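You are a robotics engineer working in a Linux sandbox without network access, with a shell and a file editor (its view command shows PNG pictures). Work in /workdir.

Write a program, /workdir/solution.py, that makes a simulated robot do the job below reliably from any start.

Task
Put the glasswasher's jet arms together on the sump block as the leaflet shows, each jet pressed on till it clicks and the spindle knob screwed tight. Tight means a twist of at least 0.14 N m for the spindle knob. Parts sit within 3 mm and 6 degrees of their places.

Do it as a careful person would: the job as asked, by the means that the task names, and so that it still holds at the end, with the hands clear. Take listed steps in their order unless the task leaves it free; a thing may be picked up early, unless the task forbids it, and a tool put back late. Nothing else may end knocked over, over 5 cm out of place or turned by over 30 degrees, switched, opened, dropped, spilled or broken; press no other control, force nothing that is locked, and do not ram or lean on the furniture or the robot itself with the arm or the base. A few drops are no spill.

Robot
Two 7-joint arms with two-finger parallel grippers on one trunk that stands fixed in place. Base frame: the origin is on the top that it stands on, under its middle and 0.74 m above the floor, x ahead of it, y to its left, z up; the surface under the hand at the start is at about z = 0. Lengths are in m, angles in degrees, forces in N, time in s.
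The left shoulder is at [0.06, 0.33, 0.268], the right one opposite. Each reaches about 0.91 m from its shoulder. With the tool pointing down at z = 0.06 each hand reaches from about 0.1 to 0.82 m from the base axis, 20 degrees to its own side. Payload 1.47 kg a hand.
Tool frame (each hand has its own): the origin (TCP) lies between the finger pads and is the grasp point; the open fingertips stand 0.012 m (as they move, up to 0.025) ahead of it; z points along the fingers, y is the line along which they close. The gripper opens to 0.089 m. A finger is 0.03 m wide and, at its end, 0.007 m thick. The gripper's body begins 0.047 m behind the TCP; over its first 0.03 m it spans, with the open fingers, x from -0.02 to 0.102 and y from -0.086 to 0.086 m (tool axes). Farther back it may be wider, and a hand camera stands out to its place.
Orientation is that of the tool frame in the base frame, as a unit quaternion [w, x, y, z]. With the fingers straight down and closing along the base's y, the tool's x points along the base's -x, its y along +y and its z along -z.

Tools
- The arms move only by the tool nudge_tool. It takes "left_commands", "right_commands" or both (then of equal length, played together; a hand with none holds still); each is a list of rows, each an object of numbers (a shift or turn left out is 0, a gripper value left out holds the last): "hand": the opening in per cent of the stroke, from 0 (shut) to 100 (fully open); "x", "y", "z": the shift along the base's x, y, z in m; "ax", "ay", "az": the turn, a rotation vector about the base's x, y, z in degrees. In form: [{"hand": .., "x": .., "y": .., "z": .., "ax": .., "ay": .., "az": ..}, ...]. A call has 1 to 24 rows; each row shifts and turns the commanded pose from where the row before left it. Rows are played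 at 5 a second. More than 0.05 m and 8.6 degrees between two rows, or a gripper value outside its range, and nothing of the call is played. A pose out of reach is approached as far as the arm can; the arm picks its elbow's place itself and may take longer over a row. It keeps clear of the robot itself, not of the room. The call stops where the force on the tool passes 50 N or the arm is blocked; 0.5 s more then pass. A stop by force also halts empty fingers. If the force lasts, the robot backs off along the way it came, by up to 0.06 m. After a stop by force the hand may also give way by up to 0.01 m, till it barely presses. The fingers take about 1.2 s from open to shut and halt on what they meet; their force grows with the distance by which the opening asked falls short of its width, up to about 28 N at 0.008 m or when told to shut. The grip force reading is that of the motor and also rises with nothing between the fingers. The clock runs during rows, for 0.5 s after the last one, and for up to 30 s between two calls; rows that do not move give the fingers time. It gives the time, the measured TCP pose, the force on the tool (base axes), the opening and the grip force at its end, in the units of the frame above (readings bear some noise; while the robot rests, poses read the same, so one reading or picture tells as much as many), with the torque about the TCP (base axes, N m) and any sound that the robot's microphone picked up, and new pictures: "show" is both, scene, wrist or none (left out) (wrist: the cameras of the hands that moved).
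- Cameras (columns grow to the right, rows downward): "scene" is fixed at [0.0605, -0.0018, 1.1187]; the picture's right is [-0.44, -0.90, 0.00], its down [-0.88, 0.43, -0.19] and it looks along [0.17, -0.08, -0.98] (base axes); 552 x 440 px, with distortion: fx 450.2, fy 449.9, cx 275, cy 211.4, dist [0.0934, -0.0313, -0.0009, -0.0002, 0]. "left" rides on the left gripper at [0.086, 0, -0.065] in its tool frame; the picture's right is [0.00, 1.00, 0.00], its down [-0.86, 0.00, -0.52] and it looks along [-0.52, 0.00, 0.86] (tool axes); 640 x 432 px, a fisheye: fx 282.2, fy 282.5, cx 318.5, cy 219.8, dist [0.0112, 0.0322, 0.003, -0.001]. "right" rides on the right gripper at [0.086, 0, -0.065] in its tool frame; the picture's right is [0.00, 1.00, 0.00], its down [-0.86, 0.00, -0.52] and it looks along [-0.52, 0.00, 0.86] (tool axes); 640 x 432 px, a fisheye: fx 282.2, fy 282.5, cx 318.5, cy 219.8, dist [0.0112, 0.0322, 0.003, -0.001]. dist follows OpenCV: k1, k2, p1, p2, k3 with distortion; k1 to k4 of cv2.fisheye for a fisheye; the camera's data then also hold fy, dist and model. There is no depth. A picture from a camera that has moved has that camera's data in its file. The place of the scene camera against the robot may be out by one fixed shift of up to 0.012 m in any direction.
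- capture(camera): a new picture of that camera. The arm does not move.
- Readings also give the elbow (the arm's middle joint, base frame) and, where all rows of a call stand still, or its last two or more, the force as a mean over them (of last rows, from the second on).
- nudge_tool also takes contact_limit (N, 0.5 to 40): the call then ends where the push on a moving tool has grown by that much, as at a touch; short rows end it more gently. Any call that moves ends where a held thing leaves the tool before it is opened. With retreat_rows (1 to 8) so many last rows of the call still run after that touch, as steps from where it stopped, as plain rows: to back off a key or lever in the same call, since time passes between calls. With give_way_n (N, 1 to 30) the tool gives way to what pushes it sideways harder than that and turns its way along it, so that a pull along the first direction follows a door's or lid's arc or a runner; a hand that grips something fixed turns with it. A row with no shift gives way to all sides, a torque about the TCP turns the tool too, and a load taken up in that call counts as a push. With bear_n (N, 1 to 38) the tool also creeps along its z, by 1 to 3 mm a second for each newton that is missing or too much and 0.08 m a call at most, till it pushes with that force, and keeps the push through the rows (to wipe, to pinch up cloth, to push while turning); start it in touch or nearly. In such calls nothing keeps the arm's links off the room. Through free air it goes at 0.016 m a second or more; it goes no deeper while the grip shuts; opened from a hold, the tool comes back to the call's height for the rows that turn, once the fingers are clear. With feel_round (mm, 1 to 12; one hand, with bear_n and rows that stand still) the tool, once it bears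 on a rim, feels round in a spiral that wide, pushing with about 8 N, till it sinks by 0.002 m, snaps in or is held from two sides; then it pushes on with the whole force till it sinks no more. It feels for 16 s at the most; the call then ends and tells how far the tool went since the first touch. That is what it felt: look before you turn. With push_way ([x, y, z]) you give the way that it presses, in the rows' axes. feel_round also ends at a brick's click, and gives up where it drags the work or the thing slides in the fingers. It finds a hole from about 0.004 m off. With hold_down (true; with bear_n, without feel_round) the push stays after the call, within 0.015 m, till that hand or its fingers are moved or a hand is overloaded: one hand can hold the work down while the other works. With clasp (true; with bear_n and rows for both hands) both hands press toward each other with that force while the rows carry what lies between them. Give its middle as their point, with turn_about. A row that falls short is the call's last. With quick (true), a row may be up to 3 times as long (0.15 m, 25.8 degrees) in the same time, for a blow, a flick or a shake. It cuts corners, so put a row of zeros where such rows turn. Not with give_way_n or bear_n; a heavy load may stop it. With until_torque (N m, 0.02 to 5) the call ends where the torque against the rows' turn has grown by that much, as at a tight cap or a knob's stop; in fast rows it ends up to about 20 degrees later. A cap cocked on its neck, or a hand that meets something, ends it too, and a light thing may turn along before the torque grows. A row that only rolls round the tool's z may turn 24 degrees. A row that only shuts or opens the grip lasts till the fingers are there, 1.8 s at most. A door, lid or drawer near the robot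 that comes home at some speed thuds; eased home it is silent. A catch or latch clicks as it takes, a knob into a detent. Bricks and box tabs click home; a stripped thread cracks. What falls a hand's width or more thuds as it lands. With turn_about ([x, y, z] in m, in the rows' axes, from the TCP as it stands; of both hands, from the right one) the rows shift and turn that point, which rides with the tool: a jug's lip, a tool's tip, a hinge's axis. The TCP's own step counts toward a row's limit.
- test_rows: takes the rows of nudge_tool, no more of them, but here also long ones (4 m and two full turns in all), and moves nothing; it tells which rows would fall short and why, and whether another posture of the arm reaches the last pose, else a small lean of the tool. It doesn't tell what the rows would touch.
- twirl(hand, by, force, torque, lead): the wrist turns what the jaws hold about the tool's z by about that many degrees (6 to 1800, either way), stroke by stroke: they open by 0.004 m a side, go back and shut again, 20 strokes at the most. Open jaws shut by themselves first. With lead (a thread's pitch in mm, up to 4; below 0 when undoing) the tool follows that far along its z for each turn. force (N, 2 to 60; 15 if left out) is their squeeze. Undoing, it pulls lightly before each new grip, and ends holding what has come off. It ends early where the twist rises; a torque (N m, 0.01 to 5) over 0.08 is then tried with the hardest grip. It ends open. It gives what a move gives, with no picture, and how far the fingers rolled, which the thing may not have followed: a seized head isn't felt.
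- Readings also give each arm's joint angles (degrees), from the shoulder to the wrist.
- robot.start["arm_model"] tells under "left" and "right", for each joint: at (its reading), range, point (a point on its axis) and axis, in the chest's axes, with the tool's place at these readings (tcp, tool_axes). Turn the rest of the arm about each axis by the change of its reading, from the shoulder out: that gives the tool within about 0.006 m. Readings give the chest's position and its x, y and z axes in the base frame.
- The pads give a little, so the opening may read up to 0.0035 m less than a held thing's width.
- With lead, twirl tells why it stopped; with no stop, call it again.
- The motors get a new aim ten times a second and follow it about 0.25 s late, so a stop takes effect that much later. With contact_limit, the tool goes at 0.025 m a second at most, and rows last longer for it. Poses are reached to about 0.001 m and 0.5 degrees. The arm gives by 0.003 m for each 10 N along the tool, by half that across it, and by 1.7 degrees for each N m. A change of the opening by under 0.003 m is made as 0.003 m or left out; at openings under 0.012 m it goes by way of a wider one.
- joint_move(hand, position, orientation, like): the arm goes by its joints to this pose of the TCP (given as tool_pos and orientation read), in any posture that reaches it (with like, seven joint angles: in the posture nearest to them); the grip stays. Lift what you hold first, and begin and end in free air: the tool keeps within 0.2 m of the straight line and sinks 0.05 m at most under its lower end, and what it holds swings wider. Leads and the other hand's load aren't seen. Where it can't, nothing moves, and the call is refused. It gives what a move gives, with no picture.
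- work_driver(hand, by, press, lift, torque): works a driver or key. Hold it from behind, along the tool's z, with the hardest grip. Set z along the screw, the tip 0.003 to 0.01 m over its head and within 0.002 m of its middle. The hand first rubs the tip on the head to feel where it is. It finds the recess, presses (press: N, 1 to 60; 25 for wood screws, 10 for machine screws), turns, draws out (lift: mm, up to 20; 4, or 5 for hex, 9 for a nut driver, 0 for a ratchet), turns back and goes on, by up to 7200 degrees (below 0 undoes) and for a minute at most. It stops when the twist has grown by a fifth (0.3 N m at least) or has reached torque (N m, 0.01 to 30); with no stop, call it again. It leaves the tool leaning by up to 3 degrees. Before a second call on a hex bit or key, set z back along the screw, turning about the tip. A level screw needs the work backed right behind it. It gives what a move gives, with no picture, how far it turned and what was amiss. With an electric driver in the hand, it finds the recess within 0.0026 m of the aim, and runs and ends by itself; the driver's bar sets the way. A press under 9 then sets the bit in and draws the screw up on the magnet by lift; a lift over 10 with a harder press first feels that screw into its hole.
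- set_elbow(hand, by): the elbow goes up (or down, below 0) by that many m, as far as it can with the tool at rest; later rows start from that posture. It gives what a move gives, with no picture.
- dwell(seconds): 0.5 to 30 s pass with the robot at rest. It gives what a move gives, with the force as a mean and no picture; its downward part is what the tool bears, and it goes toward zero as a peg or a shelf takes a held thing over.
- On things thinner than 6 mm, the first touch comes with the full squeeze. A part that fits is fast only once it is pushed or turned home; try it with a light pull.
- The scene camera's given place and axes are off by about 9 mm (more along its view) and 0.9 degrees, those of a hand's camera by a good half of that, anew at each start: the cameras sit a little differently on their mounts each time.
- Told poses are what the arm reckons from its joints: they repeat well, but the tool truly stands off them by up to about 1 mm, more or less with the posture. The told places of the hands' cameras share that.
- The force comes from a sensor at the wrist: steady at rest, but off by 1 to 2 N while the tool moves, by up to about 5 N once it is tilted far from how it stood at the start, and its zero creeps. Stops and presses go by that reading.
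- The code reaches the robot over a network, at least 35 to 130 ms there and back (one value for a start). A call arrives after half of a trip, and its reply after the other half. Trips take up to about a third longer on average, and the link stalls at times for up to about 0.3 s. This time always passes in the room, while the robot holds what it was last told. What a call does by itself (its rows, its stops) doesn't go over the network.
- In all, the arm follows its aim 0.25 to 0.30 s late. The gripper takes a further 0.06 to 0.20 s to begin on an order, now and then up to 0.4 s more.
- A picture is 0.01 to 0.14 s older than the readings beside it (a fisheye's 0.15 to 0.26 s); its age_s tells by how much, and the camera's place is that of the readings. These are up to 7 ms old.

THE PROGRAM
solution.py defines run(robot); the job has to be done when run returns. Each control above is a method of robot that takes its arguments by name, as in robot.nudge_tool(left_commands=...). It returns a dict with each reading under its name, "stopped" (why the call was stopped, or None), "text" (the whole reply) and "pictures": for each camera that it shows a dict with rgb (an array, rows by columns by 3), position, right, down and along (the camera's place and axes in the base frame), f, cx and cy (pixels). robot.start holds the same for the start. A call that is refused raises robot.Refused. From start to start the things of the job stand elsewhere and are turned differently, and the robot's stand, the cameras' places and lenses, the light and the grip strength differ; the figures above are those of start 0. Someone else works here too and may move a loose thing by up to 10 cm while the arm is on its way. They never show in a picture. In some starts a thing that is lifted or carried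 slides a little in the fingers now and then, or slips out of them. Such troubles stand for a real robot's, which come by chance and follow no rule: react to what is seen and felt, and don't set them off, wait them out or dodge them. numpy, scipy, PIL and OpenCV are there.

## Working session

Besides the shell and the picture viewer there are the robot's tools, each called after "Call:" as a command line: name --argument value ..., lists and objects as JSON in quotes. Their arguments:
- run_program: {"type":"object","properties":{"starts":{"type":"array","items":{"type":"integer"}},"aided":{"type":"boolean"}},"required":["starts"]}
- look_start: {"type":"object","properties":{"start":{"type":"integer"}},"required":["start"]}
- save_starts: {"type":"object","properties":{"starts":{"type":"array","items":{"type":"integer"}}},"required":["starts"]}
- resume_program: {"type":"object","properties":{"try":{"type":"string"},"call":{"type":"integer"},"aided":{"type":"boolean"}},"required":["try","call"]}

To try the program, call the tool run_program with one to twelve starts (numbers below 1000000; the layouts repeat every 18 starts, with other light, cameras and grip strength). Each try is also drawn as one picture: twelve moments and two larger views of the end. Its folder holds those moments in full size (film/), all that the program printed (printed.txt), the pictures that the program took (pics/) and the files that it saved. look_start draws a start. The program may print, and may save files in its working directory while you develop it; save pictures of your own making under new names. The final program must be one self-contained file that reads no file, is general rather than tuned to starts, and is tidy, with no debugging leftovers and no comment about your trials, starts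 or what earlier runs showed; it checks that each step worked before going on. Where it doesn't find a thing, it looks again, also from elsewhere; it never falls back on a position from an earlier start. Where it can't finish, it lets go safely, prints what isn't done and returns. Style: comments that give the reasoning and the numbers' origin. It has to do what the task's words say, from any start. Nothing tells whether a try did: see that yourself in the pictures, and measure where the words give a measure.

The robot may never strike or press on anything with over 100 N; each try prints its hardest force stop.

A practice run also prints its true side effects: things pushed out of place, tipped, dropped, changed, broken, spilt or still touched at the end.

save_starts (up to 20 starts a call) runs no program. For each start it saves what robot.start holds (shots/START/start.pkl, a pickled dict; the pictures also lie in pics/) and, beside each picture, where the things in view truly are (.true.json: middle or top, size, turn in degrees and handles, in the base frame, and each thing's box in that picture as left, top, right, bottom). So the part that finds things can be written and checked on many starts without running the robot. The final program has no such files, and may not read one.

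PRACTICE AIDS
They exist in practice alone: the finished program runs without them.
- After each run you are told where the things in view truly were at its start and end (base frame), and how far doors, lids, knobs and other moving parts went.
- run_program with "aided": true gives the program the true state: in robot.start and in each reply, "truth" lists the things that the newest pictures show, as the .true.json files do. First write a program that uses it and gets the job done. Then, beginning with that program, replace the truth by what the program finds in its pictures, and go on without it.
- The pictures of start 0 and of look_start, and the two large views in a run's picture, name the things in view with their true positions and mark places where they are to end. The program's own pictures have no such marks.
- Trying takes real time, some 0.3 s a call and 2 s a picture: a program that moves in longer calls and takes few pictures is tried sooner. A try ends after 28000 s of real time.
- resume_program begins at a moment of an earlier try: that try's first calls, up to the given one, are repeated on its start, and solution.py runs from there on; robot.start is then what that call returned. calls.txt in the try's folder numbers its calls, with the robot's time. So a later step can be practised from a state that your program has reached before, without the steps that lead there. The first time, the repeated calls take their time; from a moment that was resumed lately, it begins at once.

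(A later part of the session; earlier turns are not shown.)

```bash
cd /workdir && wc -l src/*.py && cat src/a_geometry.py src/b_kit.py src/c_gripper.py
```

```text
   65 src/a_geometry.py
  107 src/b_kit.py
   46 src/c_gripper.py
  217 src/d_view.py
  140 src/e_shapes.py
  175 src/f_find.py
  151 src/g_hand.py
  167 src/h_room.py
  165 src/i_scene.py
  372 src/j_job.py
 1605 total
import copy
import math
from dataclasses import dataclass
from itertools import islice

import cv2
import numpy as np
from scipy.optimize import least_squares
from scipy.spatial.transform import Rotation


# ---------------------------------------------------------------------------------- geometry

UP = np.array([0.0, 0.0, 1.0])


def vec(*parts):
    return np.hstack(parts).astype(float)


def unit(v):
    return v / np.maximum(np.linalg.norm(v, axis=-1, keepdims=True), 1e-12)


def turn(axis, degrees):
    return Rotation.from_euler(axis, degrees, degrees=True).as_matrix()


def wrap(degrees, period=360.0):
    return (degrees + period / 2) % period - period / 2


def heading(degrees):
    return vec(math.cos(math.radians(degrees)), math.sin(math.radians(degrees)), 0)


def bearing(v):
    return math.degrees(math.atan2(v[1], v[0]))


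def apart(a, b):
    """Distance between two places as seen from above."""
    return math.hypot(a[0] - b[0], a[1] - b[1])


def pointing_down(yaw, lean=0.0):
    """Tool axes with the fingers down and the hand camera looking toward `yaw`.

    A lean swings the fingertips toward `yaw`, about the line along which they close.
    """
    return turn("z", yaw) @ turn("y", -lean) @ np.diag([-1.0, 1.0, -1.0])


def yaw_of(rot):
    return bearing(rot[:, 1]) - 90.0


def lean_of(rot):
    return math.degrees(math.atan2(-rot[2, 0], -rot[2, 2]))


class Trouble(Exception):
    """A step went wrong in a way that its caller has to deal with."""


# ----------------------------------------------------------------------------------- the kit
# Sizes were measured in calibrated hand-camera pictures. A part's place is the middle of its foot.

@dataclass(frozen=True)
class Round:
    """A turned part."""
    name: str
    count: int
    colour: str
    profile: tuple      # (radius, height) in mm, from the foot up
    bore: float         # radius of the hole in its top
    grip: float         # height of the fingertips over its foot when it is held

    @property
    def radius(self):
        return max(radius for radius, _ in self.profile) / 1000

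    @property
    def height(self):
        return self.profile[-1][1] / 1000


@dataclass(frozen=True)
class JetArm:
    """A tapered bar with a round hub, nipples on top and a coloured cap on each end."""
    name: str
    count: int
    colour: str
    radius: float       # of the hub
    height: float
    reach: float        # from the hub's middle to the cap
    half_widths: tuple  # at the hub and at the cap
    nipples: tuple      # their distances from the hub's middle, on either side
    nipple_radius: float
    grip: float
    bore: float = 0.0065


PIPE = Round("overflow pipe", 1, "black", ((11.9, 0.7), (11.9, 51.7)), 0.0088, 0.033)
FILTER = Round("filter", 1, "yellow", ((22.4, 0.7), (22.4, 38), (24.8, 38), (24.8, 49.5)), 0.0195, 0.032)
RING = Round("slip ring", 2, "white", ((17, 0.3), (17, 8.6)), 0.0065, 0.001)
SPACER = Round("spacer", 1, "green", ((12.9, 0.3), (12.9, 21.5)), 0.0064, 0.004)
KNOB = Round("spindle knob", 1, "black", ((14.6, 0.4), (14.6, 15)), 0.0042, 0.002)
BLUE_JET = Round("blue jet", 6, "blue", ((8.85, 0.4), (8.85, 11.6), (4, 17.1)), 0.0014, 0.002)
RED_JET = Round("red jet", 2, "red", ((7.75, 0.3), (7.75, 10.5), (4, 17.1)), 0.0014, 0.002)
WASH_ARM = JetArm("wash arm", 1, "blue", 0.0219, 0.0198, 0.134, (0.0175, 0.0131),
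                  (0.048, 0.084, 0.120), 0.0039, 0.003)
RINSE_ARM = JetArm("rinse arm", 1, "red", 0.0159, 0.0138, 0.113, (0.0116, 0.0081),
                   (0.100,), 0.0029, 0.002)
ROUND_KINDS = (FILTER, BLUE_JET, RED_JET, SPACER, RING, PIPE, KNOB)

NIPPLE_HEIGHT = 0.0061
CAP_LENGTH = 0.007

# The sump block: its origin is on the bench under the spindle, its x points to the filter's well.
BLOCK_HALF = (0.105, 0.055)
BLOCK_TOP = 0.031
WELL_FLOOR = 0.008
WELLS = {PIPE: (-0.068, 0.0127), FILTER: (0.068, 0.0235)}     # place along x, radius
BOSS_TOP = 0.066
SHOULDER_TOP = 0.140    # where the 12 mm spindle ends and its 8 mm thread begins
SPINDLE_TOP = 0.156

SPINDLE_PROFILE = ((21.4, 31), (19.1, 66), (6, 66), (6, 140), (3.6, 140), (3.6, 156))

# The leaflet leans back from its front foot.
LEAFLET_WIDTH, LEAFLET_DEPTH, LEAFLET_HEIGHT = 0.42, 0.193, 0.265


@dataclass(eq=False)
class Thing:
    """Something at a known place, with its axes in the base frame."""
    kind: object
    pos: np.ndarray
    rot: np.ndarray

    @property
    def yaw(self):
        return bearing(self.rot[:, 0])

    def carry(self, points):
        """From its own frame into the base frame."""
        return self.pos + points @ self.rot.T

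    def local(self, points):
        return (points - self.pos) @ self.rot

    def seen_from(self, pos, rot):
        """The same thing in the frame that has this place and these axes."""
        return Thing(self.kind, (self.pos - pos) @ rot, rot.T @ self.rot)

    def bounds(self):
        """The corners of the box round it, in its own frame."""
        kind = self.kind
        if isinstance(kind, Round):
            corner = vec(kind.radius, kind.radius, kind.height)
        elif isinstance(kind, JetArm):
            corner = vec(kind.reach + CAP_LENGTH, kind.half_widths[0], kind.height)
        else:
            corner = vec(BLOCK_HALF, BLOCK_TOP)
        return corner * (-1, -1, 0), corner


def standing(kind, pos, yaw=0.0):
    return Thing(kind, np.array(pos, float), turn("z", yaw))


# ----------------------------------------------------------------------------------- gripper

STROKE = 0.089


def tip_lead(width):
    """How far the fingertips stand ahead of the TCP.

    Each finger swings on a 55 mm link, which gives the data sheet's 12 mm open and 25 mm at most.
    """
    return math.sqrt(0.055 ** 2 - (width / 2 - 0.009) ** 2) - 0.0297


def gripper_boxes(width):
    """The hand as boxes in the tool frame, each reaching from its front face z back to the wrist.

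    Rows are x from, x to, y from, y to, z; sizes as one hand's camera shows the other hand.
    """
    half, tip = width / 2, tip_lead(width)
    finger = [(-0.0165, 0.0165, half, half + 0.007, tip),
              (-0.0165, 0.0165, half, half + 0.014, tip - 0.011),
              (-0.016, 0.016, half, half + 0.028, tip - 0.036),
              (-0.012, 0.012, half, half + 0.042, tip - 0.050),
              (-0.012, 0.012, half, min(half + 0.054, 0.089), tip - 0.060)]
    mirrored = [(x0, x1, -y1, -y0, z) for x0, x1, y0, y1, z in finger]
    body = [(-0.028, 0.028, -0.056, 0.056, -0.046),
            (-0.039, 0.039, -0.056, 0.056, -0.085),
            (0.0, 0.108, -0.017, 0.017, -0.060),       # the camera on its stalk
            (-0.059, 0.0, -0.022, 0.022, -0.078),      # the small box opposite the camera
            (-0.048, 0.048, -0.048, 0.048, -0.15)]     # the wrist
    return np.array(finger + mirrored + body)


def finger_outline(width):
    """Straight stretches of the fingers' outline against the bench, in the tool frame."""
    stretches = [((-10.0, 0.04, -1.69), (11.0, 0.04, -1.69), 12),       # pad's front edge
                 ((-14.17, 0.04, -5.0), (-14.17, 0.04, -26.0), 12),     # pad's far edge
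                 ((16.34, 6.86, -3.0), (16.34, 6.86, -13.0), 8),        # finger's near edge
                 ((16.21, 3.8, -2.85), (16.21, 5.8, -2.85), 3)]         # fingertip
    if width < 0.06:
        stretches.append(((8.31, 13.81, -15.0), (8.31, 13.81, -28.0), 8))  # rib on its back
    tip = vec(0, width / 2, tip_lead(width))
    return join(*(line((tip + np.array(a) / 1000) * side, (tip + np.array(b) / 1000) * side, count)
                  for a, b, count in stretches for side in (vec(1, 1, 1), vec(1, -1, 1))))
```

```bash
cd /workdir && cat src/d_view.py src/e_shapes.py
```

```text
# ---------------------------------------------------------------------------------- pictures

# The hand camera's nominal place and axes (right, down, along) in the tool frame.
CAMERA_PLACE = np.array([0.086, 0.0, -0.065])
CAMERA_AXES = Rotation.from_euler("zy", [90, -31.12], degrees=True).as_matrix()


class View:
    """A hand camera's picture with the pose of the tool that took it."""

    def __init__(self, picture, tool_pos, tool_rot, width, mount):
        self.lens = {key: picture[key] for key in ("f", "fy", "cx", "cy", "dist")}
        self.rgb = cv2.GaussianBlur(picture["rgb"].astype(np.float32), (0, 0), 0.6)
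        self.tool_pos, self.tool_rot, self.width = tool_pos, tool_rot, width
        self.screens = []       # things that hide what is behind them
        self.colours = self.unhidden = None
        self.set_mount(mount)

    def set_mount(self, mount):
        """`mount` is the camera's shift (m) and turn (rad) off its nominal place, in its axes."""
        self.pos = self.from_tool(CAMERA_PLACE + CAMERA_AXES @ mount[:3])
        self.rot = self.tool_rot @ CAMERA_AXES @ Rotation.from_rotvec(mount[3:6]).as_matrix()

    def from_tool(self, points):
        return self.tool_pos + points @ self.tool_rot.T

    def past(self, screens):
        """The same picture, for looking at what is not behind these things."""
        view = copy.copy(self)
        view.screens, view.unhidden = screens, None
        return view

    def project(self, points):
        """Pixels of base-frame points, by OpenCV's fisheye model."""
        x, y, z = np.moveaxis((points - self.pos) @ self.rot, -1, 0)
        radius = np.maximum(np.hypot(x, y), 1e-9)
        angle = np.minimum(np.arctan2(radius, z), 1.6)
        scale = angle * np.polyval([*self.lens["dist"][::-1], 1.0], angle * angle) / radius
        return np.stack([self.lens["cx"] + self.lens["f"] * x * scale,
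                         self.lens["cy"] + self.lens["fy"] * y * scale], -1)

    def ray(self, pixels):
        """The directions in the base frame in which pixels look."""
        offset = (pixels - (self.lens["cx"], self.lens["cy"])) / (self.lens["f"], self.lens["fy"])
        bent = angle = np.linalg.norm(offset, axis=-1, keepdims=True)
        for _ in range(8):
            angle = bent / np.polyval([*self.lens["dist"][::-1], 1.0], angle * angle)
        return np.concatenate([unit(offset) * np.sin(angle), np.cos(angle)], -1) @ self.rot.T

    def in_frame(self, pixels):
        """Within the picture and its image circle, whose rim is black from about 325 px on."""
        rows, columns = self.rgb.shape[:2]
        u, v = pixels[..., 0], pixels[..., 1]
        return ((u > 3) & (u < columns - 4) & (v > 3) & (v < rows - 4)
                & (np.hypot(u - self.lens["cx"], v - self.lens["cy"]) < 315))

    def hidden(self, points, margin=0.001):
        """Which points lie behind the hand's own fingers or body, or behind a screen."""
        tool = Thing("hand", self.tool_pos, self.tool_rot)
        boxes = [(tool, vec(x0, y0, -0.15), vec(x1, y1, z))
                 for x0, x1, y0, y1, z in gripper_boxes(self.width)[:11]]
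        behind = np.zeros(points.shape[:-1], bool)
        for frame, low, high in boxes + [(thing, *thing.bounds()) for thing in self.screens]:
            eye = frame.local(self.pos)
            way = frame.local(points) - eye
            way = np.where(np.abs(way) < 1e-9, 1e-9, way)
            first, second = (low - margin - eye) / way, (high + margin - eye) / way
            enter, leave = np.minimum(first, second).max(-1), np.maximum(first, second).min(-1)
            behind |= (enter < leave) & (enter < 1) & (leave > 0)
        return behind

    def sees(self, points):
        return self.in_frame(self.project(points)) & ~self.hidden(points)

    def open_pixels(self):
        """1 where the picture shows the room, 0 where it shows the hand, a screen or nothing."""
        if self.unhidden is None:
            rows, columns = self.rgb.shape[:2]
            pixels = np.dstack(np.meshgrid(np.arange(1.5, columns, 4), np.arange(1.5, rows, 4)))
            free = self.in_frame(pixels) & ~self.hidden(self.pos + self.ray(pixels), 0.002)
            self.unhidden = cv2.resize(free.astype(np.float32), (columns, rows))
        return self.unhidden

    def sample(self, pixels, image=None, how=cv2.INTER_LINEAR):
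        image = self.rgb if image is None else image
        rows = pixels.reshape(-1, pixels.shape[-2], 2).astype(np.float32)
        values = cv2.remap(image, rows, None, how, borderMode=cv2.BORDER_REPLICATE)
        return values.reshape(pixels.shape[:-1] + image.shape[2:])


# Edges of a model are arrays of shape (n, 2, 3): a point on an edge and a second one 0.1 mm
# further along it, so that moving or projecting the array takes the edge's direction along.

def join(*edges):
    return np.concatenate(edges)


def line(start, end, count):
    points = np.linspace(start, end, count)
    return np.stack([points, points + 1e-4 * unit(np.subtract(end, start))], 1)


def arc(radius, z, start=0.0, span=360.0, count=36):
    angles = np.radians(start + span * (np.arange(count) + 0.5) / count)
    angles = np.stack([angles, angles + 1e-4 / radius], 1)
    return np.stack([radius * np.cos(angles), radius * np.sin(angles), np.full_like(angles, z)], -1)


def across(view, edges):
    """Where edges lie in the picture, and the direction across them."""
    pixels = view.project(edges)
    along = unit(pixels[..., 1, :] - pixels[..., 0, :])
    return pixels[..., 0, :], np.stack([along[..., 1], -along[..., 0]], -1)


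def edge_contrast(view, edges):
    """Relative change of colour over 2 px across each edge; edges may have leading axes."""
    pixels, normals = across(view, edges)
    a, b = view.sample(pixels + normals), view.sample(pixels - normals)
    return np.linalg.norm(a - b, axis=-1) / (np.linalg.norm(a + b, axis=-1) / 2 + 20)


def nearest_edges(view, edges, reach):
    """Looks up to `reach` px across each model edge for the picture's edge, to a fraction of a px.

    Gives the pixels, the normals and which of them showed an edge at all.
    """
    pixels, normals = across(view, edges)
    steps = np.arange(-reach - 0.75, reach + 0.8, 0.25)
    colours = view.sample(pixels[:, None] + steps[:, None] * normals[:, None], how=cv2.INTER_CUBIC)
    slope = np.linalg.norm(colours[:, 4:] - colours[:, :-4], axis=-1)
    left, middle, right = slope[:, :-2], slope[:, 1:-1], slope[:, 2:]
    steps = steps[3:-3]
    peaks = middle * ((middle >= left) & (middle > right)) / (1 + (steps / reach) ** 2)
    pick = np.arange(len(edges)), peaks.argmax(1)
    bend = np.minimum(left[pick] - 2 * middle[pick] + right[pick], -1e-6)
    offset = steps[pick[1]] + 0.25 * np.clip((left[pick] - right[pick]) / (2 * bend), -1, 1)
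    # Grain alone makes slopes of up to about 3 grey levels a pixel.
    return pixels + offset[:, None] * normals, normals, peaks[pick] > 3.5


def best_guess(views, model, guesses):
    """Of the guessed parameters, those whose edges show the most contrast."""
    scores = np.zeros(len(guesses))
    for view in views:
        edges = np.array([model(view, guess) for guess in guesses])
        shown = view.sees(edges[len(edges) // 2, :, 0])
        if shown.any():
            # The root keeps a few glaring edges from outvoting many faint ones.
            scores += np.sqrt(np.minimum(edge_contrast(view, edges[:, shown]), 0.5)).sum(1)
    return np.array(guesses[scores.argmax()], float)


def fit_edges(views, model, start, spread, reaches=(3.0, 1.5, 1.0), occluded=True):
    """Adjusts the parameters of `model(view, parameters)` till its edges lie on the pictures'.

    `spread` tells how far each parameter may be expected to lie from `start`. Gives the
    parameters and the share of the visible edges that were found within 0.7 px.
    """
    start, spread = np.array(start, float), np.array(spread, float)
    values = start.copy()
    for reach in reaches:
        matches, shown_count = [], 0
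        for view in views:
            edges = model(view, values)
            shown = view.sees(edges[:, 0]) if occluded else np.ones(len(edges), bool)
            pixels, normals, found = nearest_edges(view, edges, reach)
            keep = shown & found
            matches.append((view, keep, pixels[keep], normals[keep]))
            shown_count += shown.sum()
        if sum(keep.sum() for _, keep, _, _ in matches) < 2 * len(values) + 4:
            return values, 0.0

        def misses(trial):
            points = [model(view, trial)[keep, 0] for view, keep, _, _ in matches]
            return np.concatenate([((view.project(at) - pixels) * normals).sum(1) for at, (
                view, _, pixels, normals) in zip(points, matches)])

        def cost(steps):
            # A good edge is found to about 0.2 px, which sets the weight of the expectation.
            return np.r_[misses(start + steps * spread), 0.2 * steps / np.hypot(1, steps / 3) ** 0.5]

        steps = least_squares(cost, (values - start) / spread, loss="cauchy", f_scale=0.25 * reach,
                              diff_step=None, max_nfev=12).x
        values = start + steps * spread
    return values, (np.abs(misses(values)) < 0.7).sum() / shown_count


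def calibrate(views):
    """Finds how a hand camera really sits on its mount, from the fingers in its pictures.

    The fingers are the one thing whose place in the tool frame is known exactly, and they stand
    just where the camera has to be right. Pictures at several openings fix all six freedoms.
    """
    # The mount may be out by 2 cm, so first try shifts on a grid of 1.5 x 1.5 x 3 mm.
    shifts = np.mgrid[-0.018:0.0181:0.0015, -0.018:0.0181:0.0015, -0.024:0.0241:0.003]
    shifts = shifts.reshape(3, -1).T
    scores = np.zeros(len(shifts))
    for view in views:
        view.set_mount(np.zeros(6))
        edges = view.from_tool(finger_outline(view.width)[::2])
        pixels, normals = across(view, edges[None] - (shifts @ view.rot.T)[:, None, None])
        grey = cv2.GaussianBlur(np.log(view.rgb.mean(2) + 10), (0, 0), 1.5)
        a, b = view.sample(pixels + 3 * normals, grey), view.sample(pixels - 3 * normals, grey)
        # Fingers are black: an edge counts the more, the darker its dark side is.
        dark = np.minimum(a, b) < np.percentile(grey[grey > math.log(14)], 25)
        scores += (np.minimum(np.abs(a - b), 0.6) * dark).sum(1)

    def model(view, mount):
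        view.set_mount(mount)
        return view.from_tool(finger_outline(view.width))

    # The camera's axes are good to about 0.4 degrees (0.007 rad).
    return fit_edges(views, model, vec(shifts[scores.argmax()], 0, 0, 0),
                     [0.003] * 3 + [0.007] * 3, reaches=(5.0, 3.0, 1.5, 1.0), occluded=False)


# ------------------------------------------------------------------------ what things look like

def turned_edges(profile, bore, eye):
    """The edges of a turned part that show from `eye`, both in the part's own frame."""
    radii, heights = np.array(profile, float).T / 1000
    edges = [arc(radius, z) for radius, z in zip(radii, heights)]
    if bore > 0.003:
        edges += [arc(bore, heights[-1], count=20), arc(bore, heights[0], count=20)]
    for r0, z0, r1, z1 in zip(radii, heights, radii[1:], heights[1:]):
        if z1 > z0:
            # The line of sight grazes a cone's flank this far round from the eye's side.
            cosine = (r0 + (r1 - r0) * (eye[2] - z0) / (z1 - z0)) / max(apart(eye, (0, 0)), 1e-6)
            for side in (-1, 1) if abs(cosine) < 1 else ():
                way = heading(bearing(eye) + side * math.degrees(math.acos(cosine)))
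                flank = line(r0 * way + z0 * UP, r1 * way + z1 * UP, 3 + int((z1 - z0) / 0.003))
                edges.append(flank[1:-1])
    edges = join(*edges)
    # An edge is hidden if the way from it to the eye runs through the part.
    way = edges[:, :1] + np.linspace(0.001, 0.06, 40)[:, None] * unit(eye - edges[:, :1])
    radius, z = np.hypot(way[..., 0], way[..., 1]), way[..., 2]
    solid = ((z > heights[0]) & (z < heights[-1]) & (radius > bore)
             & (radius < np.interp(z, heights, radii) - 1e-4))
    return edges[~solid.any(1)]


def arm_edges(kind):
    """The outline of a jet arm's top face, with its bore and the tops of its nipples."""
    z, (inner, outer) = kind.height, kind.half_widths
    root = math.sqrt(kind.radius ** 2 - inner ** 2)
    bulge = math.degrees(math.acos(inner / kind.radius)) - 8
    edges = [arc(kind.bore, z, count=24)]
    for a in (-1, 1):
        edges.append(arc(kind.radius, z, 90 * a - bulge, 2 * bulge, 8))
        edges.append(line(vec(a * kind.reach, -0.6 * outer, z), vec(a * kind.reach, 0.6 * outer, z), 5))
        edges += [line(vec(a * root, b * inner, z), vec(a * kind.reach, b * outer, z), 24)[1:-1]
                  for b in (-1, 1)]
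        edges += [arc(kind.nipple_radius, z + NIPPLE_HEIGHT, count=10) + vec(a * x, 0, 0)
                  for x in kind.nipples]
    return join(*edges)


def nipple_edges(arm, x, view):
    """One nipple and the stretch of the arm's outline next to it."""
    kind, at = arm.kind, vec(x, 0, 0)
    profile = [(1000 * kind.nipple_radius, 1000 * z) for z in (kind.height, kind.height + NIPPLE_HEIGHT)]
    outline = arm_edges(kind)
    outline = outline[(np.abs(outline[:, 0, 0] - x) < 0.025) & (outline[:, 0, 2] < kind.height + 0.001)]
    return join(outline, turned_edges(profile, 0, arm.local(view.pos) - at) + at)


def block_edges():
    corners = [vec(a * BLOCK_HALF[0], b * BLOCK_HALF[1], BLOCK_TOP)
               for a, b in ((1, 1), (-1, 1), (-1, -1), (1, -1))]
    sides = [line(a, b, 26)[1:-1] for a, b in zip(corners, corners[1:] + corners[:1])]
    return join(*sides, *(arc(radius, BLOCK_TOP) + vec(x, 0, 0) for x, radius in WELLS.values()))


def spindle_edges(block, view):
    """The spindle's thread and the shoulder under it."""
    return turned_edges(((6, 132),) + SPINDLE_PROFILE[3:], 0, block.local(view.pos))


def edges_of(thing, view):
    eye = thing.local(view.pos)
    if isinstance(thing.kind, Round):
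        return turned_edges(thing.kind.profile, thing.kind.bore, eye)
    if isinstance(thing.kind, JetArm):
        return arm_edges(thing.kind)
    return join(block_edges(), turned_edges(SPINDLE_PROFILE, 0, eye))


def fit_thing(views, thing, spread, search=(), axes=np.eye(3), edges=edges_of):
    """Moves a thing's model till it fits the pictures; gives the thing so moved and the fit's worth.

    `spread` holds the expected error of its shift along `axes` (m) and of its turn about them
    (degrees), 0 where it is fixed. `search` lists (index, range, step) to be tried first.
    """
    spread = np.array(spread, float)
    free = spread > 0
    own = {view: edges(thing, view) for view in views}

    def moved(values):
        change = np.zeros(6)
        change[free] = values
        spin = Rotation.from_rotvec(axes @ change[3:], degrees=True).as_matrix()
        return Thing(thing.kind, thing.pos + axes @ change[:3], spin @ thing.rot)

    def model(view, values):
        return moved(values).carry(own[view])

    start = np.zeros(free.sum())
    if search:
        grids = np.meshgrid(*(np.arange(-span, span + step / 2, step) for _, span, step in search))
        guesses = np.zeros((grids[0].size, 6))
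        for (index, _, _), grid in zip(search, grids):
            guesses[:, index] = grid.ravel()
        start = best_guess(views, model, guesses[:, free])
    values, worth = fit_edges(views, model, start, spread[free])
    return moved(values), worth


def ramp(value, low, high):
    return np.clip((value - low) / (high - low), 0, 1)


def colour_maps(view):
    """For each colour, how much each pixel is of it (0 to 1).

    Colours are taken as log ratios to the bench's green in the same picture, which cancels
    exposure and colour cast. Against the bench, grey things come out 0.3 less green than red.
    """
    if view.colours is None:
        logs = np.log(view.rgb + 6)
        ahead = view.pos + view.rot[:, 2] * view.pos[2]
        spots = np.mgrid[-0.25:0.25:0.01, -0.25:0.25:0.01, 0:1].reshape(3, -1).T + ahead * (1, 1, 0)
        samples = view.sample(view.project(spots[view.sees(spots)]), logs)
        greenness = samples[:, 1] - samples[:, 0]
        bench = np.median(samples[greenness > np.percentile(greenness, 85) - 0.12], 0)
        red, green, blue = np.moveaxis(logs - bench, -1, 0)
        over_red, over_blue = green - red, green - blue
        grey = ramp(-over_red, 0.10, 0.20) * ramp(-over_red, -0.75, -0.55) * ramp(
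            -np.abs(over_blue), -0.40, -0.25)
        mat = ramp(-np.abs(over_red), -0.20, -0.12) * ramp(-np.abs(over_blue), -0.22, -0.14)
        lit = (mat * ramp(green, -1.0, -0.75)).astype(np.float32)
        # Black plastic is glossy and mirrors the green, so it is told by being darker than the
        # bench right around it.
        shade = green - cv2.blur(lit * green, (61, 61)) / (cv2.blur(lit, (61, 61)) + 0.02)
        dull = ramp(-np.abs(over_red + 0.1), -0.45, -0.30) * ramp(-np.abs(over_blue), -0.35, -0.22)
        view.colours = {
            "bench": lit,
            "grey": grey,
            "blue": ramp(-over_blue, 0.22, 0.42),
            "red": ramp(-over_red, 0.70, 1.00) * ramp(-over_blue, -0.75, -0.50),
            "yellow": ramp(over_blue, 0.45, 0.75) * ramp(-over_red, 0.20, 0.35),
            "green": ramp(over_blue, 0.18, 0.32) * ramp(over_red, 0.10, 0.25),
            "white": grey * ramp(green, 0.10, 0.30),
            "black": np.maximum(dull * ramp(-shade, 0.40, 0.60), grey * ramp(-shade, 0.15, 0.30))}
    return view.colours
```

```bash
cd /workdir && cat src/f_find.py src/g_hand.py
```

```text
# ------------------------------------------------------------------------------ finding things

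# Plans of the bench cover what the hands can reach, in cells of 3 mm.
CELL = 0.003
PLAN = np.moveaxis(np.mgrid[-0.06:0.84:CELL, -0.99:0.90:CELL], 0, -1)


def plan_of(views, z, colours):
    """The named colours on the level z as seen from above, nearer cameras counting for more."""
    points = np.dstack([PLAN, np.full(PLAN.shape[:2], z)])
    sums, total = np.zeros((len(colours),) + PLAN.shape[:2], np.float32), 1e-6
    for view in views:
        pixels = view.project(points)
        weight = (view.sample(pixels, view.open_pixels()) * view.in_frame(pixels)
                  * (view.pos[2] / np.linalg.norm(points - view.pos, axis=-1)) ** 4)
        total = total + weight
        for layer, colour in zip(sums, colours):
            layer += weight * view.sample(pixels, colour_maps(view)[colour])
    return sums / total


def best_match(layers, pattern, radius, yaws):
    """Lays a pattern on a plan at every place and yaw; gives the best place, yaw and score.

    `pattern(x, y)` lists (layer, region, weight); the score is the weighted mean of the regions.
    """
    cells = int(radius / CELL)
    x, y = np.mgrid[-cells:cells + 1, -cells:cells + 1] * CELL
    best = (None, None, -1.0)
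    for yaw in yaws:
        c, s = heading(yaw)[:2]
        score = sum(weight * cv2.filter2D(layers[layer], -1, (region / region.sum()).astype(np.float32),
                                          borderType=cv2.BORDER_CONSTANT)
                    for layer, region, weight in pattern(c * x + s * y, c * y - s * x))
        cell = np.unravel_index(score.argmax(), score.shape)
        if score[cell] > best[2]:
            best = (vec(PLAN[cell], 0), yaw, float(score[cell]))
    return best


def find_block(views):
    def pattern(x, y):
        out = np.maximum(np.abs(x) - BLOCK_HALF[0], np.abs(y) - BLOCK_HALF[1])
        return [(0, (out < 0) & (out > -0.02), 0.5), (1, (out > 0.004) & (out < 0.025), 0.5)]

    pos, yaw, score = best_match(plan_of(views, BLOCK_TOP, ("grey", "bench")), pattern, 0.16,
                                 range(0, 180, 3))
    if score < 0.6:
        return None
    # Only its two unlike wells tell the block's ends apart.
    close = sorted(views, key=lambda view: not view.sees(pos[None])[0] or apart(view.pos, pos))[:4]
    fits = [fit_thing(close, standing("block", pos, yaw + half_turn), (0.003, 0.003, 0, 0, 0, 2),
                      ((0, 0.006, 0.002), (1, 0.006, 0.002), (5, 3, 1))) for half_turn in (0, 180)]
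    return max(fits, key=lambda fit: fit[1])[0]


def find_leaflet(views):
    """Its front foot: a pale strip with bench before it and on both sides."""
    def pattern(x, y):
        beside = np.abs(y) - LEAFLET_WIDTH / 2
        strip = (x > 0) & (x < 0.03)
        return [(0, strip & (beside < 0), 0.35), (1, (x < 0) & (x > -0.03) & (beside < 0), 0.35),
                (1, strip & (beside > 0) & (beside < 0.03), 0.3)]

    pos, yaw, score = best_match(plan_of(views, 0.002, ("grey", "bench")), pattern, 0.25,
                                 np.arange(-30, 31, 1.5))
    return standing("leaflet", pos, yaw) if score > 0.6 else None


def find_bench(views):
    """The bench top's far end and its two sides, where walls may stand."""
    top = plan_of(views, 0.0, ("bench",))[0] > 0.5
    rows = np.flatnonzero(top.sum(1) * CELL > 0.15)
    columns = np.flatnonzero(top.sum(0) * CELL > 0.15)
    return PLAN[rows[-1], 0, 0], PLAN[0, columns[0], 1], PLAN[0, columns[-1], 1]


def find_jet_arm(views, kind):
    def pattern(x, y):
        beside = np.abs(y) - np.interp(np.abs(x), (0, kind.reach), kind.half_widths)
        beyond = np.abs(x) - kind.reach
        return [(0, (beside < -0.002) & (beyond < 0), 0.4),
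                (1, (beside > 0.003) & (beside < 0.012) & (beyond < 0), 0.3),
                (2, (beside < -0.002) & (beyond > 0) & (beyond < CAP_LENGTH), 0.3)]

    layers = plan_of(views, kind.height - 0.002, ("grey", "bench", kind.colour))
    pos, yaw, score = best_match(layers, pattern, 0.15, range(0, 180, 2))
    if score < 0.62:
        return None
    close = sorted(views, key=lambda view: not view.sees(pos[None])[0] or apart(view.pos, pos))[:3]
    return fit_thing(close, standing(kind, pos, yaw), (0.003, 0.003, 0, 0, 0, 2),
                     ((0, 0.004, 0.002), (1, 0.004, 0.002), (5, 2, 1)))[0]


def coloured_rims(kind):
    """Points round the stretch of a part that has its colour: of the filter, only the collar."""
    profile = kind.profile[2:] if kind is FILTER else kind.profile
    return join(*(arc(radius / 1000, z / 1000, count=16)[:, 0] for radius, z in profile))


def likeness(view, thing):
    """How well a patch of the part's colour fills just the part's outline; None if out of sight."""
    rims = thing.carry(coloured_rims(thing.kind))
    if view.sees(rims).mean() < 0.9:
        return None
    pixels = view.project(rims)
    pad = 4 + int(0.006 * view.lens["f"] / np.linalg.norm(thing.pos - view.pos))
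    corner = np.maximum(pixels.min(0).astype(int) - pad - 1, 0)
    end = pixels.max(0).astype(int) + pad + 2
    window = np.s_[corner[1]:end[1], corner[0]:end[0]]
    colour, bench = (colour_maps(view)[name][window] for name in (thing.kind.colour, "bench"))

    def filled(outline):
        mask = np.zeros(colour.shape, np.uint8)
        corners = cv2.convexHull(np.round((outline - corner) * 16).astype(np.int32))
        return cv2.fillConvexPoly(mask, corners, 1, cv2.LINE_8, 4)

    inside = filled(pixels)
    away = cv2.distanceTransform(1 - inside, cv2.DIST_L2, 3)
    around = (away > 1.5) & (away <= pad)
    inside = cv2.erode(inside, np.ones((2, 2), np.uint8))
    if thing.kind in (RING, FILTER):
        inside &= 1 - filled(view.project(thing.carry(arc(thing.kind.bore, thing.kind.height)[:, 0])))
    if not inside.any() or not around.any():
        return None
    # The bench around it tells a real part from its drawing in the leaflet.
    return (colour[inside > 0].mean() * max(1 - 2.5 * colour[around].mean(), 0)
            * ramp(bench[around].mean(), 0.0, 0.35))


def patches(view, kind):
    """Where parts of this kind would stand if the patches of their colour were such parts."""
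    mask = (colour_maps(view)[kind.colour] * view.open_pixels() > 0.5).astype(np.uint8)
    count, _, boxes, middles = cv2.connectedComponentsWithStats(mask)
    level = coloured_rims(kind)[:, 2].mean()
    for box, middle in zip(boxes[1:], middles[1:]):
        way = view.ray(middle)
        if way[2] < -0.3:
            distance = (level - view.pos[2]) / way[2]
            size = max(box[2:4]) * distance / view.lens["f"]
            if 1.2 * kind.radius < size < 1.5 * math.hypot(2 * kind.radius, kind.height):
                yield (view.pos + distance * way) * (1, 1, 0)


def find_round(views, kind, taken=()):
    """Upright parts of this kind on the bench, the likeliest first, clear of the `taken` things."""
    rated = []
    for pos in (pos for view in views for pos in patches(view, kind)):
        thing = standing(kind, pos)
        if any(covers(other, pos) for other in taken):
            continue
        scores = [score for view in views if apart(view.pos, pos) < 1.8 * view.pos[2]
                  and (score := likeness(view, thing)) is not None]
        if scores:
            # Other things hide a part from some sides, so the better half of the views decides.
            rated.append((np.mean(sorted(scores)[len(scores) // 2:]), thing))
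    found = []
    for score, thing in sorted(rated, key=lambda pair: -pair[0]):
        if score > 0.4 and all(apart(thing.pos, other.pos) > 1.7 * kind.radius for _, other in found):
            found.append((score, thing))
    return found


def covers(thing, pos):
    """Whether a place on the bench is taken up by that thing."""
    x, y, _ = thing.local(pos)
    if isinstance(thing.kind, Round):
        return math.hypot(x, y) < thing.kind.radius + 0.005
    if isinstance(thing.kind, JetArm):
        return abs(x) < thing.kind.reach + CAP_LENGTH + 0.008 and abs(y) < thing.kind.radius
    if thing.kind == "leaflet":
        return x > 0 and abs(y) < LEAFLET_WIDTH / 2 + 0.005
    return abs(x) < BLOCK_HALF[0] + 0.01 and abs(y) < BLOCK_HALF[1] + 0.01


# ------------------------------------------------------------------------------------- hands

class Kinematics:
    """One arm's joints, from the model that the robot gives at the start."""

    def __init__(self, start, side):
        model = start["arm_model"][side]
        axes, origin = np.array(start["chest axes"], float).T, np.array(start["chest position"])
        self.at, self.limits = np.radians(model["at"]), np.radians(model["range"])
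        self.points = np.array(model["point"]) @ axes.T + origin
        self.axes = unit(np.array(model["axis"]) @ axes.T)
        self.tcp = axes @ model["tcp"] + origin
        self.tool = Rotation.from_matrix(axes @ np.array(model["tool_axes"]).T).as_matrix()
        self.shoulder = self.points[1]

    def forward(self, joints):
        """The tool's place and axes, and each joint's point and axis."""
        rot, shift, points, axes = np.eye(3), np.zeros(3), [], []
        turns = Rotation.from_rotvec(self.axes * (joints - self.at)[:, None]).as_matrix()
        for point, axis, turned in zip(self.points, self.axes, turns):
            points.append(rot @ point + shift)
            axes.append(rot @ axis)
            rot = rot @ turned
            shift = points[-1] - rot @ point
        return rot @ self.tcp + shift, rot @ self.tool, np.array(points), np.array(axes)

    def solve(self, pos, rot):
        """Joint angles for a pose, with the elbow above the arm as its own control likes it."""
        joints = np.radians([0.0, -20, 0, 130, 0, 65, 0])
        swing = bearing(pos - self.shoulder) - bearing(self.forward(joints)[0] - self.shoulder)
        joints[0] = math.radians(wrap(swing)) * np.sign(self.axes[0, 2])
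        _, tool, _, axes = self.forward(joints)
        joints[6] = np.clip(Rotation.from_matrix(rot @ tool.T).as_rotvec() @ axes[6], -3, 3)
        # Near the end of the wrist's roll the arm would make up for it by swinging its elbow.
        low, high = self.limits.T + np.outer((1, -1), np.radians([4, 4, 4, 3, 4, 4, 18]))
        for _ in range(30):
            tcp, tool, points, axes = self.forward(joints)
            miss = np.r_[pos - tcp, 0.2 * Rotation.from_matrix(rot @ tool.T).as_rotvec()]
            if np.linalg.norm(miss) < 2e-4:
                upright = (np.abs(joints[[2, 4]]) < math.radians(45)).all()
                return joints if upright and (joints > low).all() and (joints < high).all() else None
            slopes = np.vstack([np.cross(axes, tcp - points).T, 0.2 * axes.T])
            step = slopes.T @ np.linalg.solve(slopes @ slopes.T + 1e-4 * np.eye(6), miss)
            joints = joints + step * min(1, 0.3 / np.abs(step).max())
        return None


class Hand:
    """An arm with its gripper and camera."""

    def __init__(self, robot, side):
        self.robot, self.side = robot, side
        self.arm = Kinematics(robot.start, side)
        self.mount = np.zeros(6)
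        self.load = None        # what it holds, as a Thing in the tool frame
        self.heard = ""
        self.note(robot.start)
        self.aim = self.pos, self.rot       # the commanded pose, to which rows are added

    def note(self, reply):
        self.reply = reply
        self.pos = np.array(reply[self.side + "_tool_pos"])
        w, x, y, z = reply[self.side + "_orientation"]
        self.rot = Rotation.from_quat([x, y, z, w]).as_matrix()
        self.width = reply[self.side + "_width"]
        self.force = np.array(reply[self.side + "_contact_force"])
        self.joints = np.radians(reply[self.side + "_joint angles"])
        self.heard += str(reply.get("heard", ""))
        return reply

    def check_grip(self):
        # The pads give, so a held thing reads up to 3.5 mm narrower than it is.
        if self.load and self.width < 2 * self.load.kind.radius - 0.005:
            name, self.load = self.load.kind.name, None
            raise Trouble(f"the {name} is no longer between the fingers")

    def play(self, rows, **options):
        """Plays rows; tells whether they ran to their end."""
        for first in range(0, len(rows), 24):
            commands = {self.side + "_commands": rows[first:first + 24]}
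            reply = self.note(self.robot.nudge_tool(**commands, **options))
            stopped = reply["stopped"] or "out of reach" in reply["text"]
            if stopped or "bear_n" in options:
                self.aim = self.pos, self.rot
            self.check_grip()
            if stopped:
                return False
        return True

    def rows(self, *poses, step=0.04):
        """Rows in straight lines through the poses, within the limits of 0.05 m and 8.6 degrees."""
        rows, here = [], self.aim
        for pos, rot in poses:
            shift = pos - here[0]
            spin = Rotation.from_matrix(rot @ here[1].T).as_rotvec(degrees=True)
            count = math.ceil(max(np.linalg.norm(shift) / step, np.linalg.norm(spin) / 8, 1e-6))
            rows += [dict(zip(("x", "y", "z", "ax", "ay", "az"),
                              (vec(shift, spin) / count).tolist()))] * count
            here = pos, rot
        return rows

    def reaches(self, *poses):
        """Whether the robot itself would follow straight lines through the poses."""
        rows = self.rows(*poses, step=0.3)[:24]
        return "fall short" not in self.robot.test_rows(**{self.side + "_commands": rows})["text"]

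    def try_move(self, pos, rot=None, step=0.04, **options):
        pose = pos, self.aim[1] if rot is None else rot
        rows = self.rows(pose, step=step)
        self.aim = pose
        return self.play(rows, **options)

    def move(self, pos, rot=None):
        if not self.try_move(pos, rot) and np.linalg.norm(self.pos - pos) > 0.003:
            raise Trouble(f"the {self.side} hand was held up on its way")

    def lower(self, depth, force, step=0.04):
        """Goes straight down by `depth`, or till it meets that force."""
        return self.try_move(self.aim[0] - depth * UP, step=step, contact_limit=force)

    def set_opening(self, width):
        self.play([{"hand": float(np.clip(100 * width / STROKE, 0, 100))}])

    def swing(self, joints):
        """Goes to a posture by the joints; tells whether it got there."""
        pos, rot = self.arm.forward(joints)[:2]
        x, y, z, w = Rotation.from_matrix(rot).as_quat().tolist()
        try:
            stopped = self.note(self.robot.joint_move(
                hand=self.side, position=pos.tolist(), orientation=[w, x, y, z],
                like=np.degrees(joints).tolist()))["stopped"]
        except self.robot.Refused:
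            return False
        self.aim = (self.pos, self.rot) if stopped else (pos, rot)
        self.check_grip()
        return not stopped

    def look(self):
        # A still row first, since the fisheye's picture is up to 0.26 s old.
        self.play([{}])
        picture = self.robot.capture(camera=self.side)["pictures"][self.side]
        return View(picture, self.pos, self.rot, self.width, self.mount)

    def held(self):
        """Its load in the base frame."""
        return Thing(self.load.kind, self.pos + self.rot @ self.load.pos, self.rot @ self.load.rot)

    def hold(self, thing):
        self.load = thing.seen_from(self.pos, self.rot)
```

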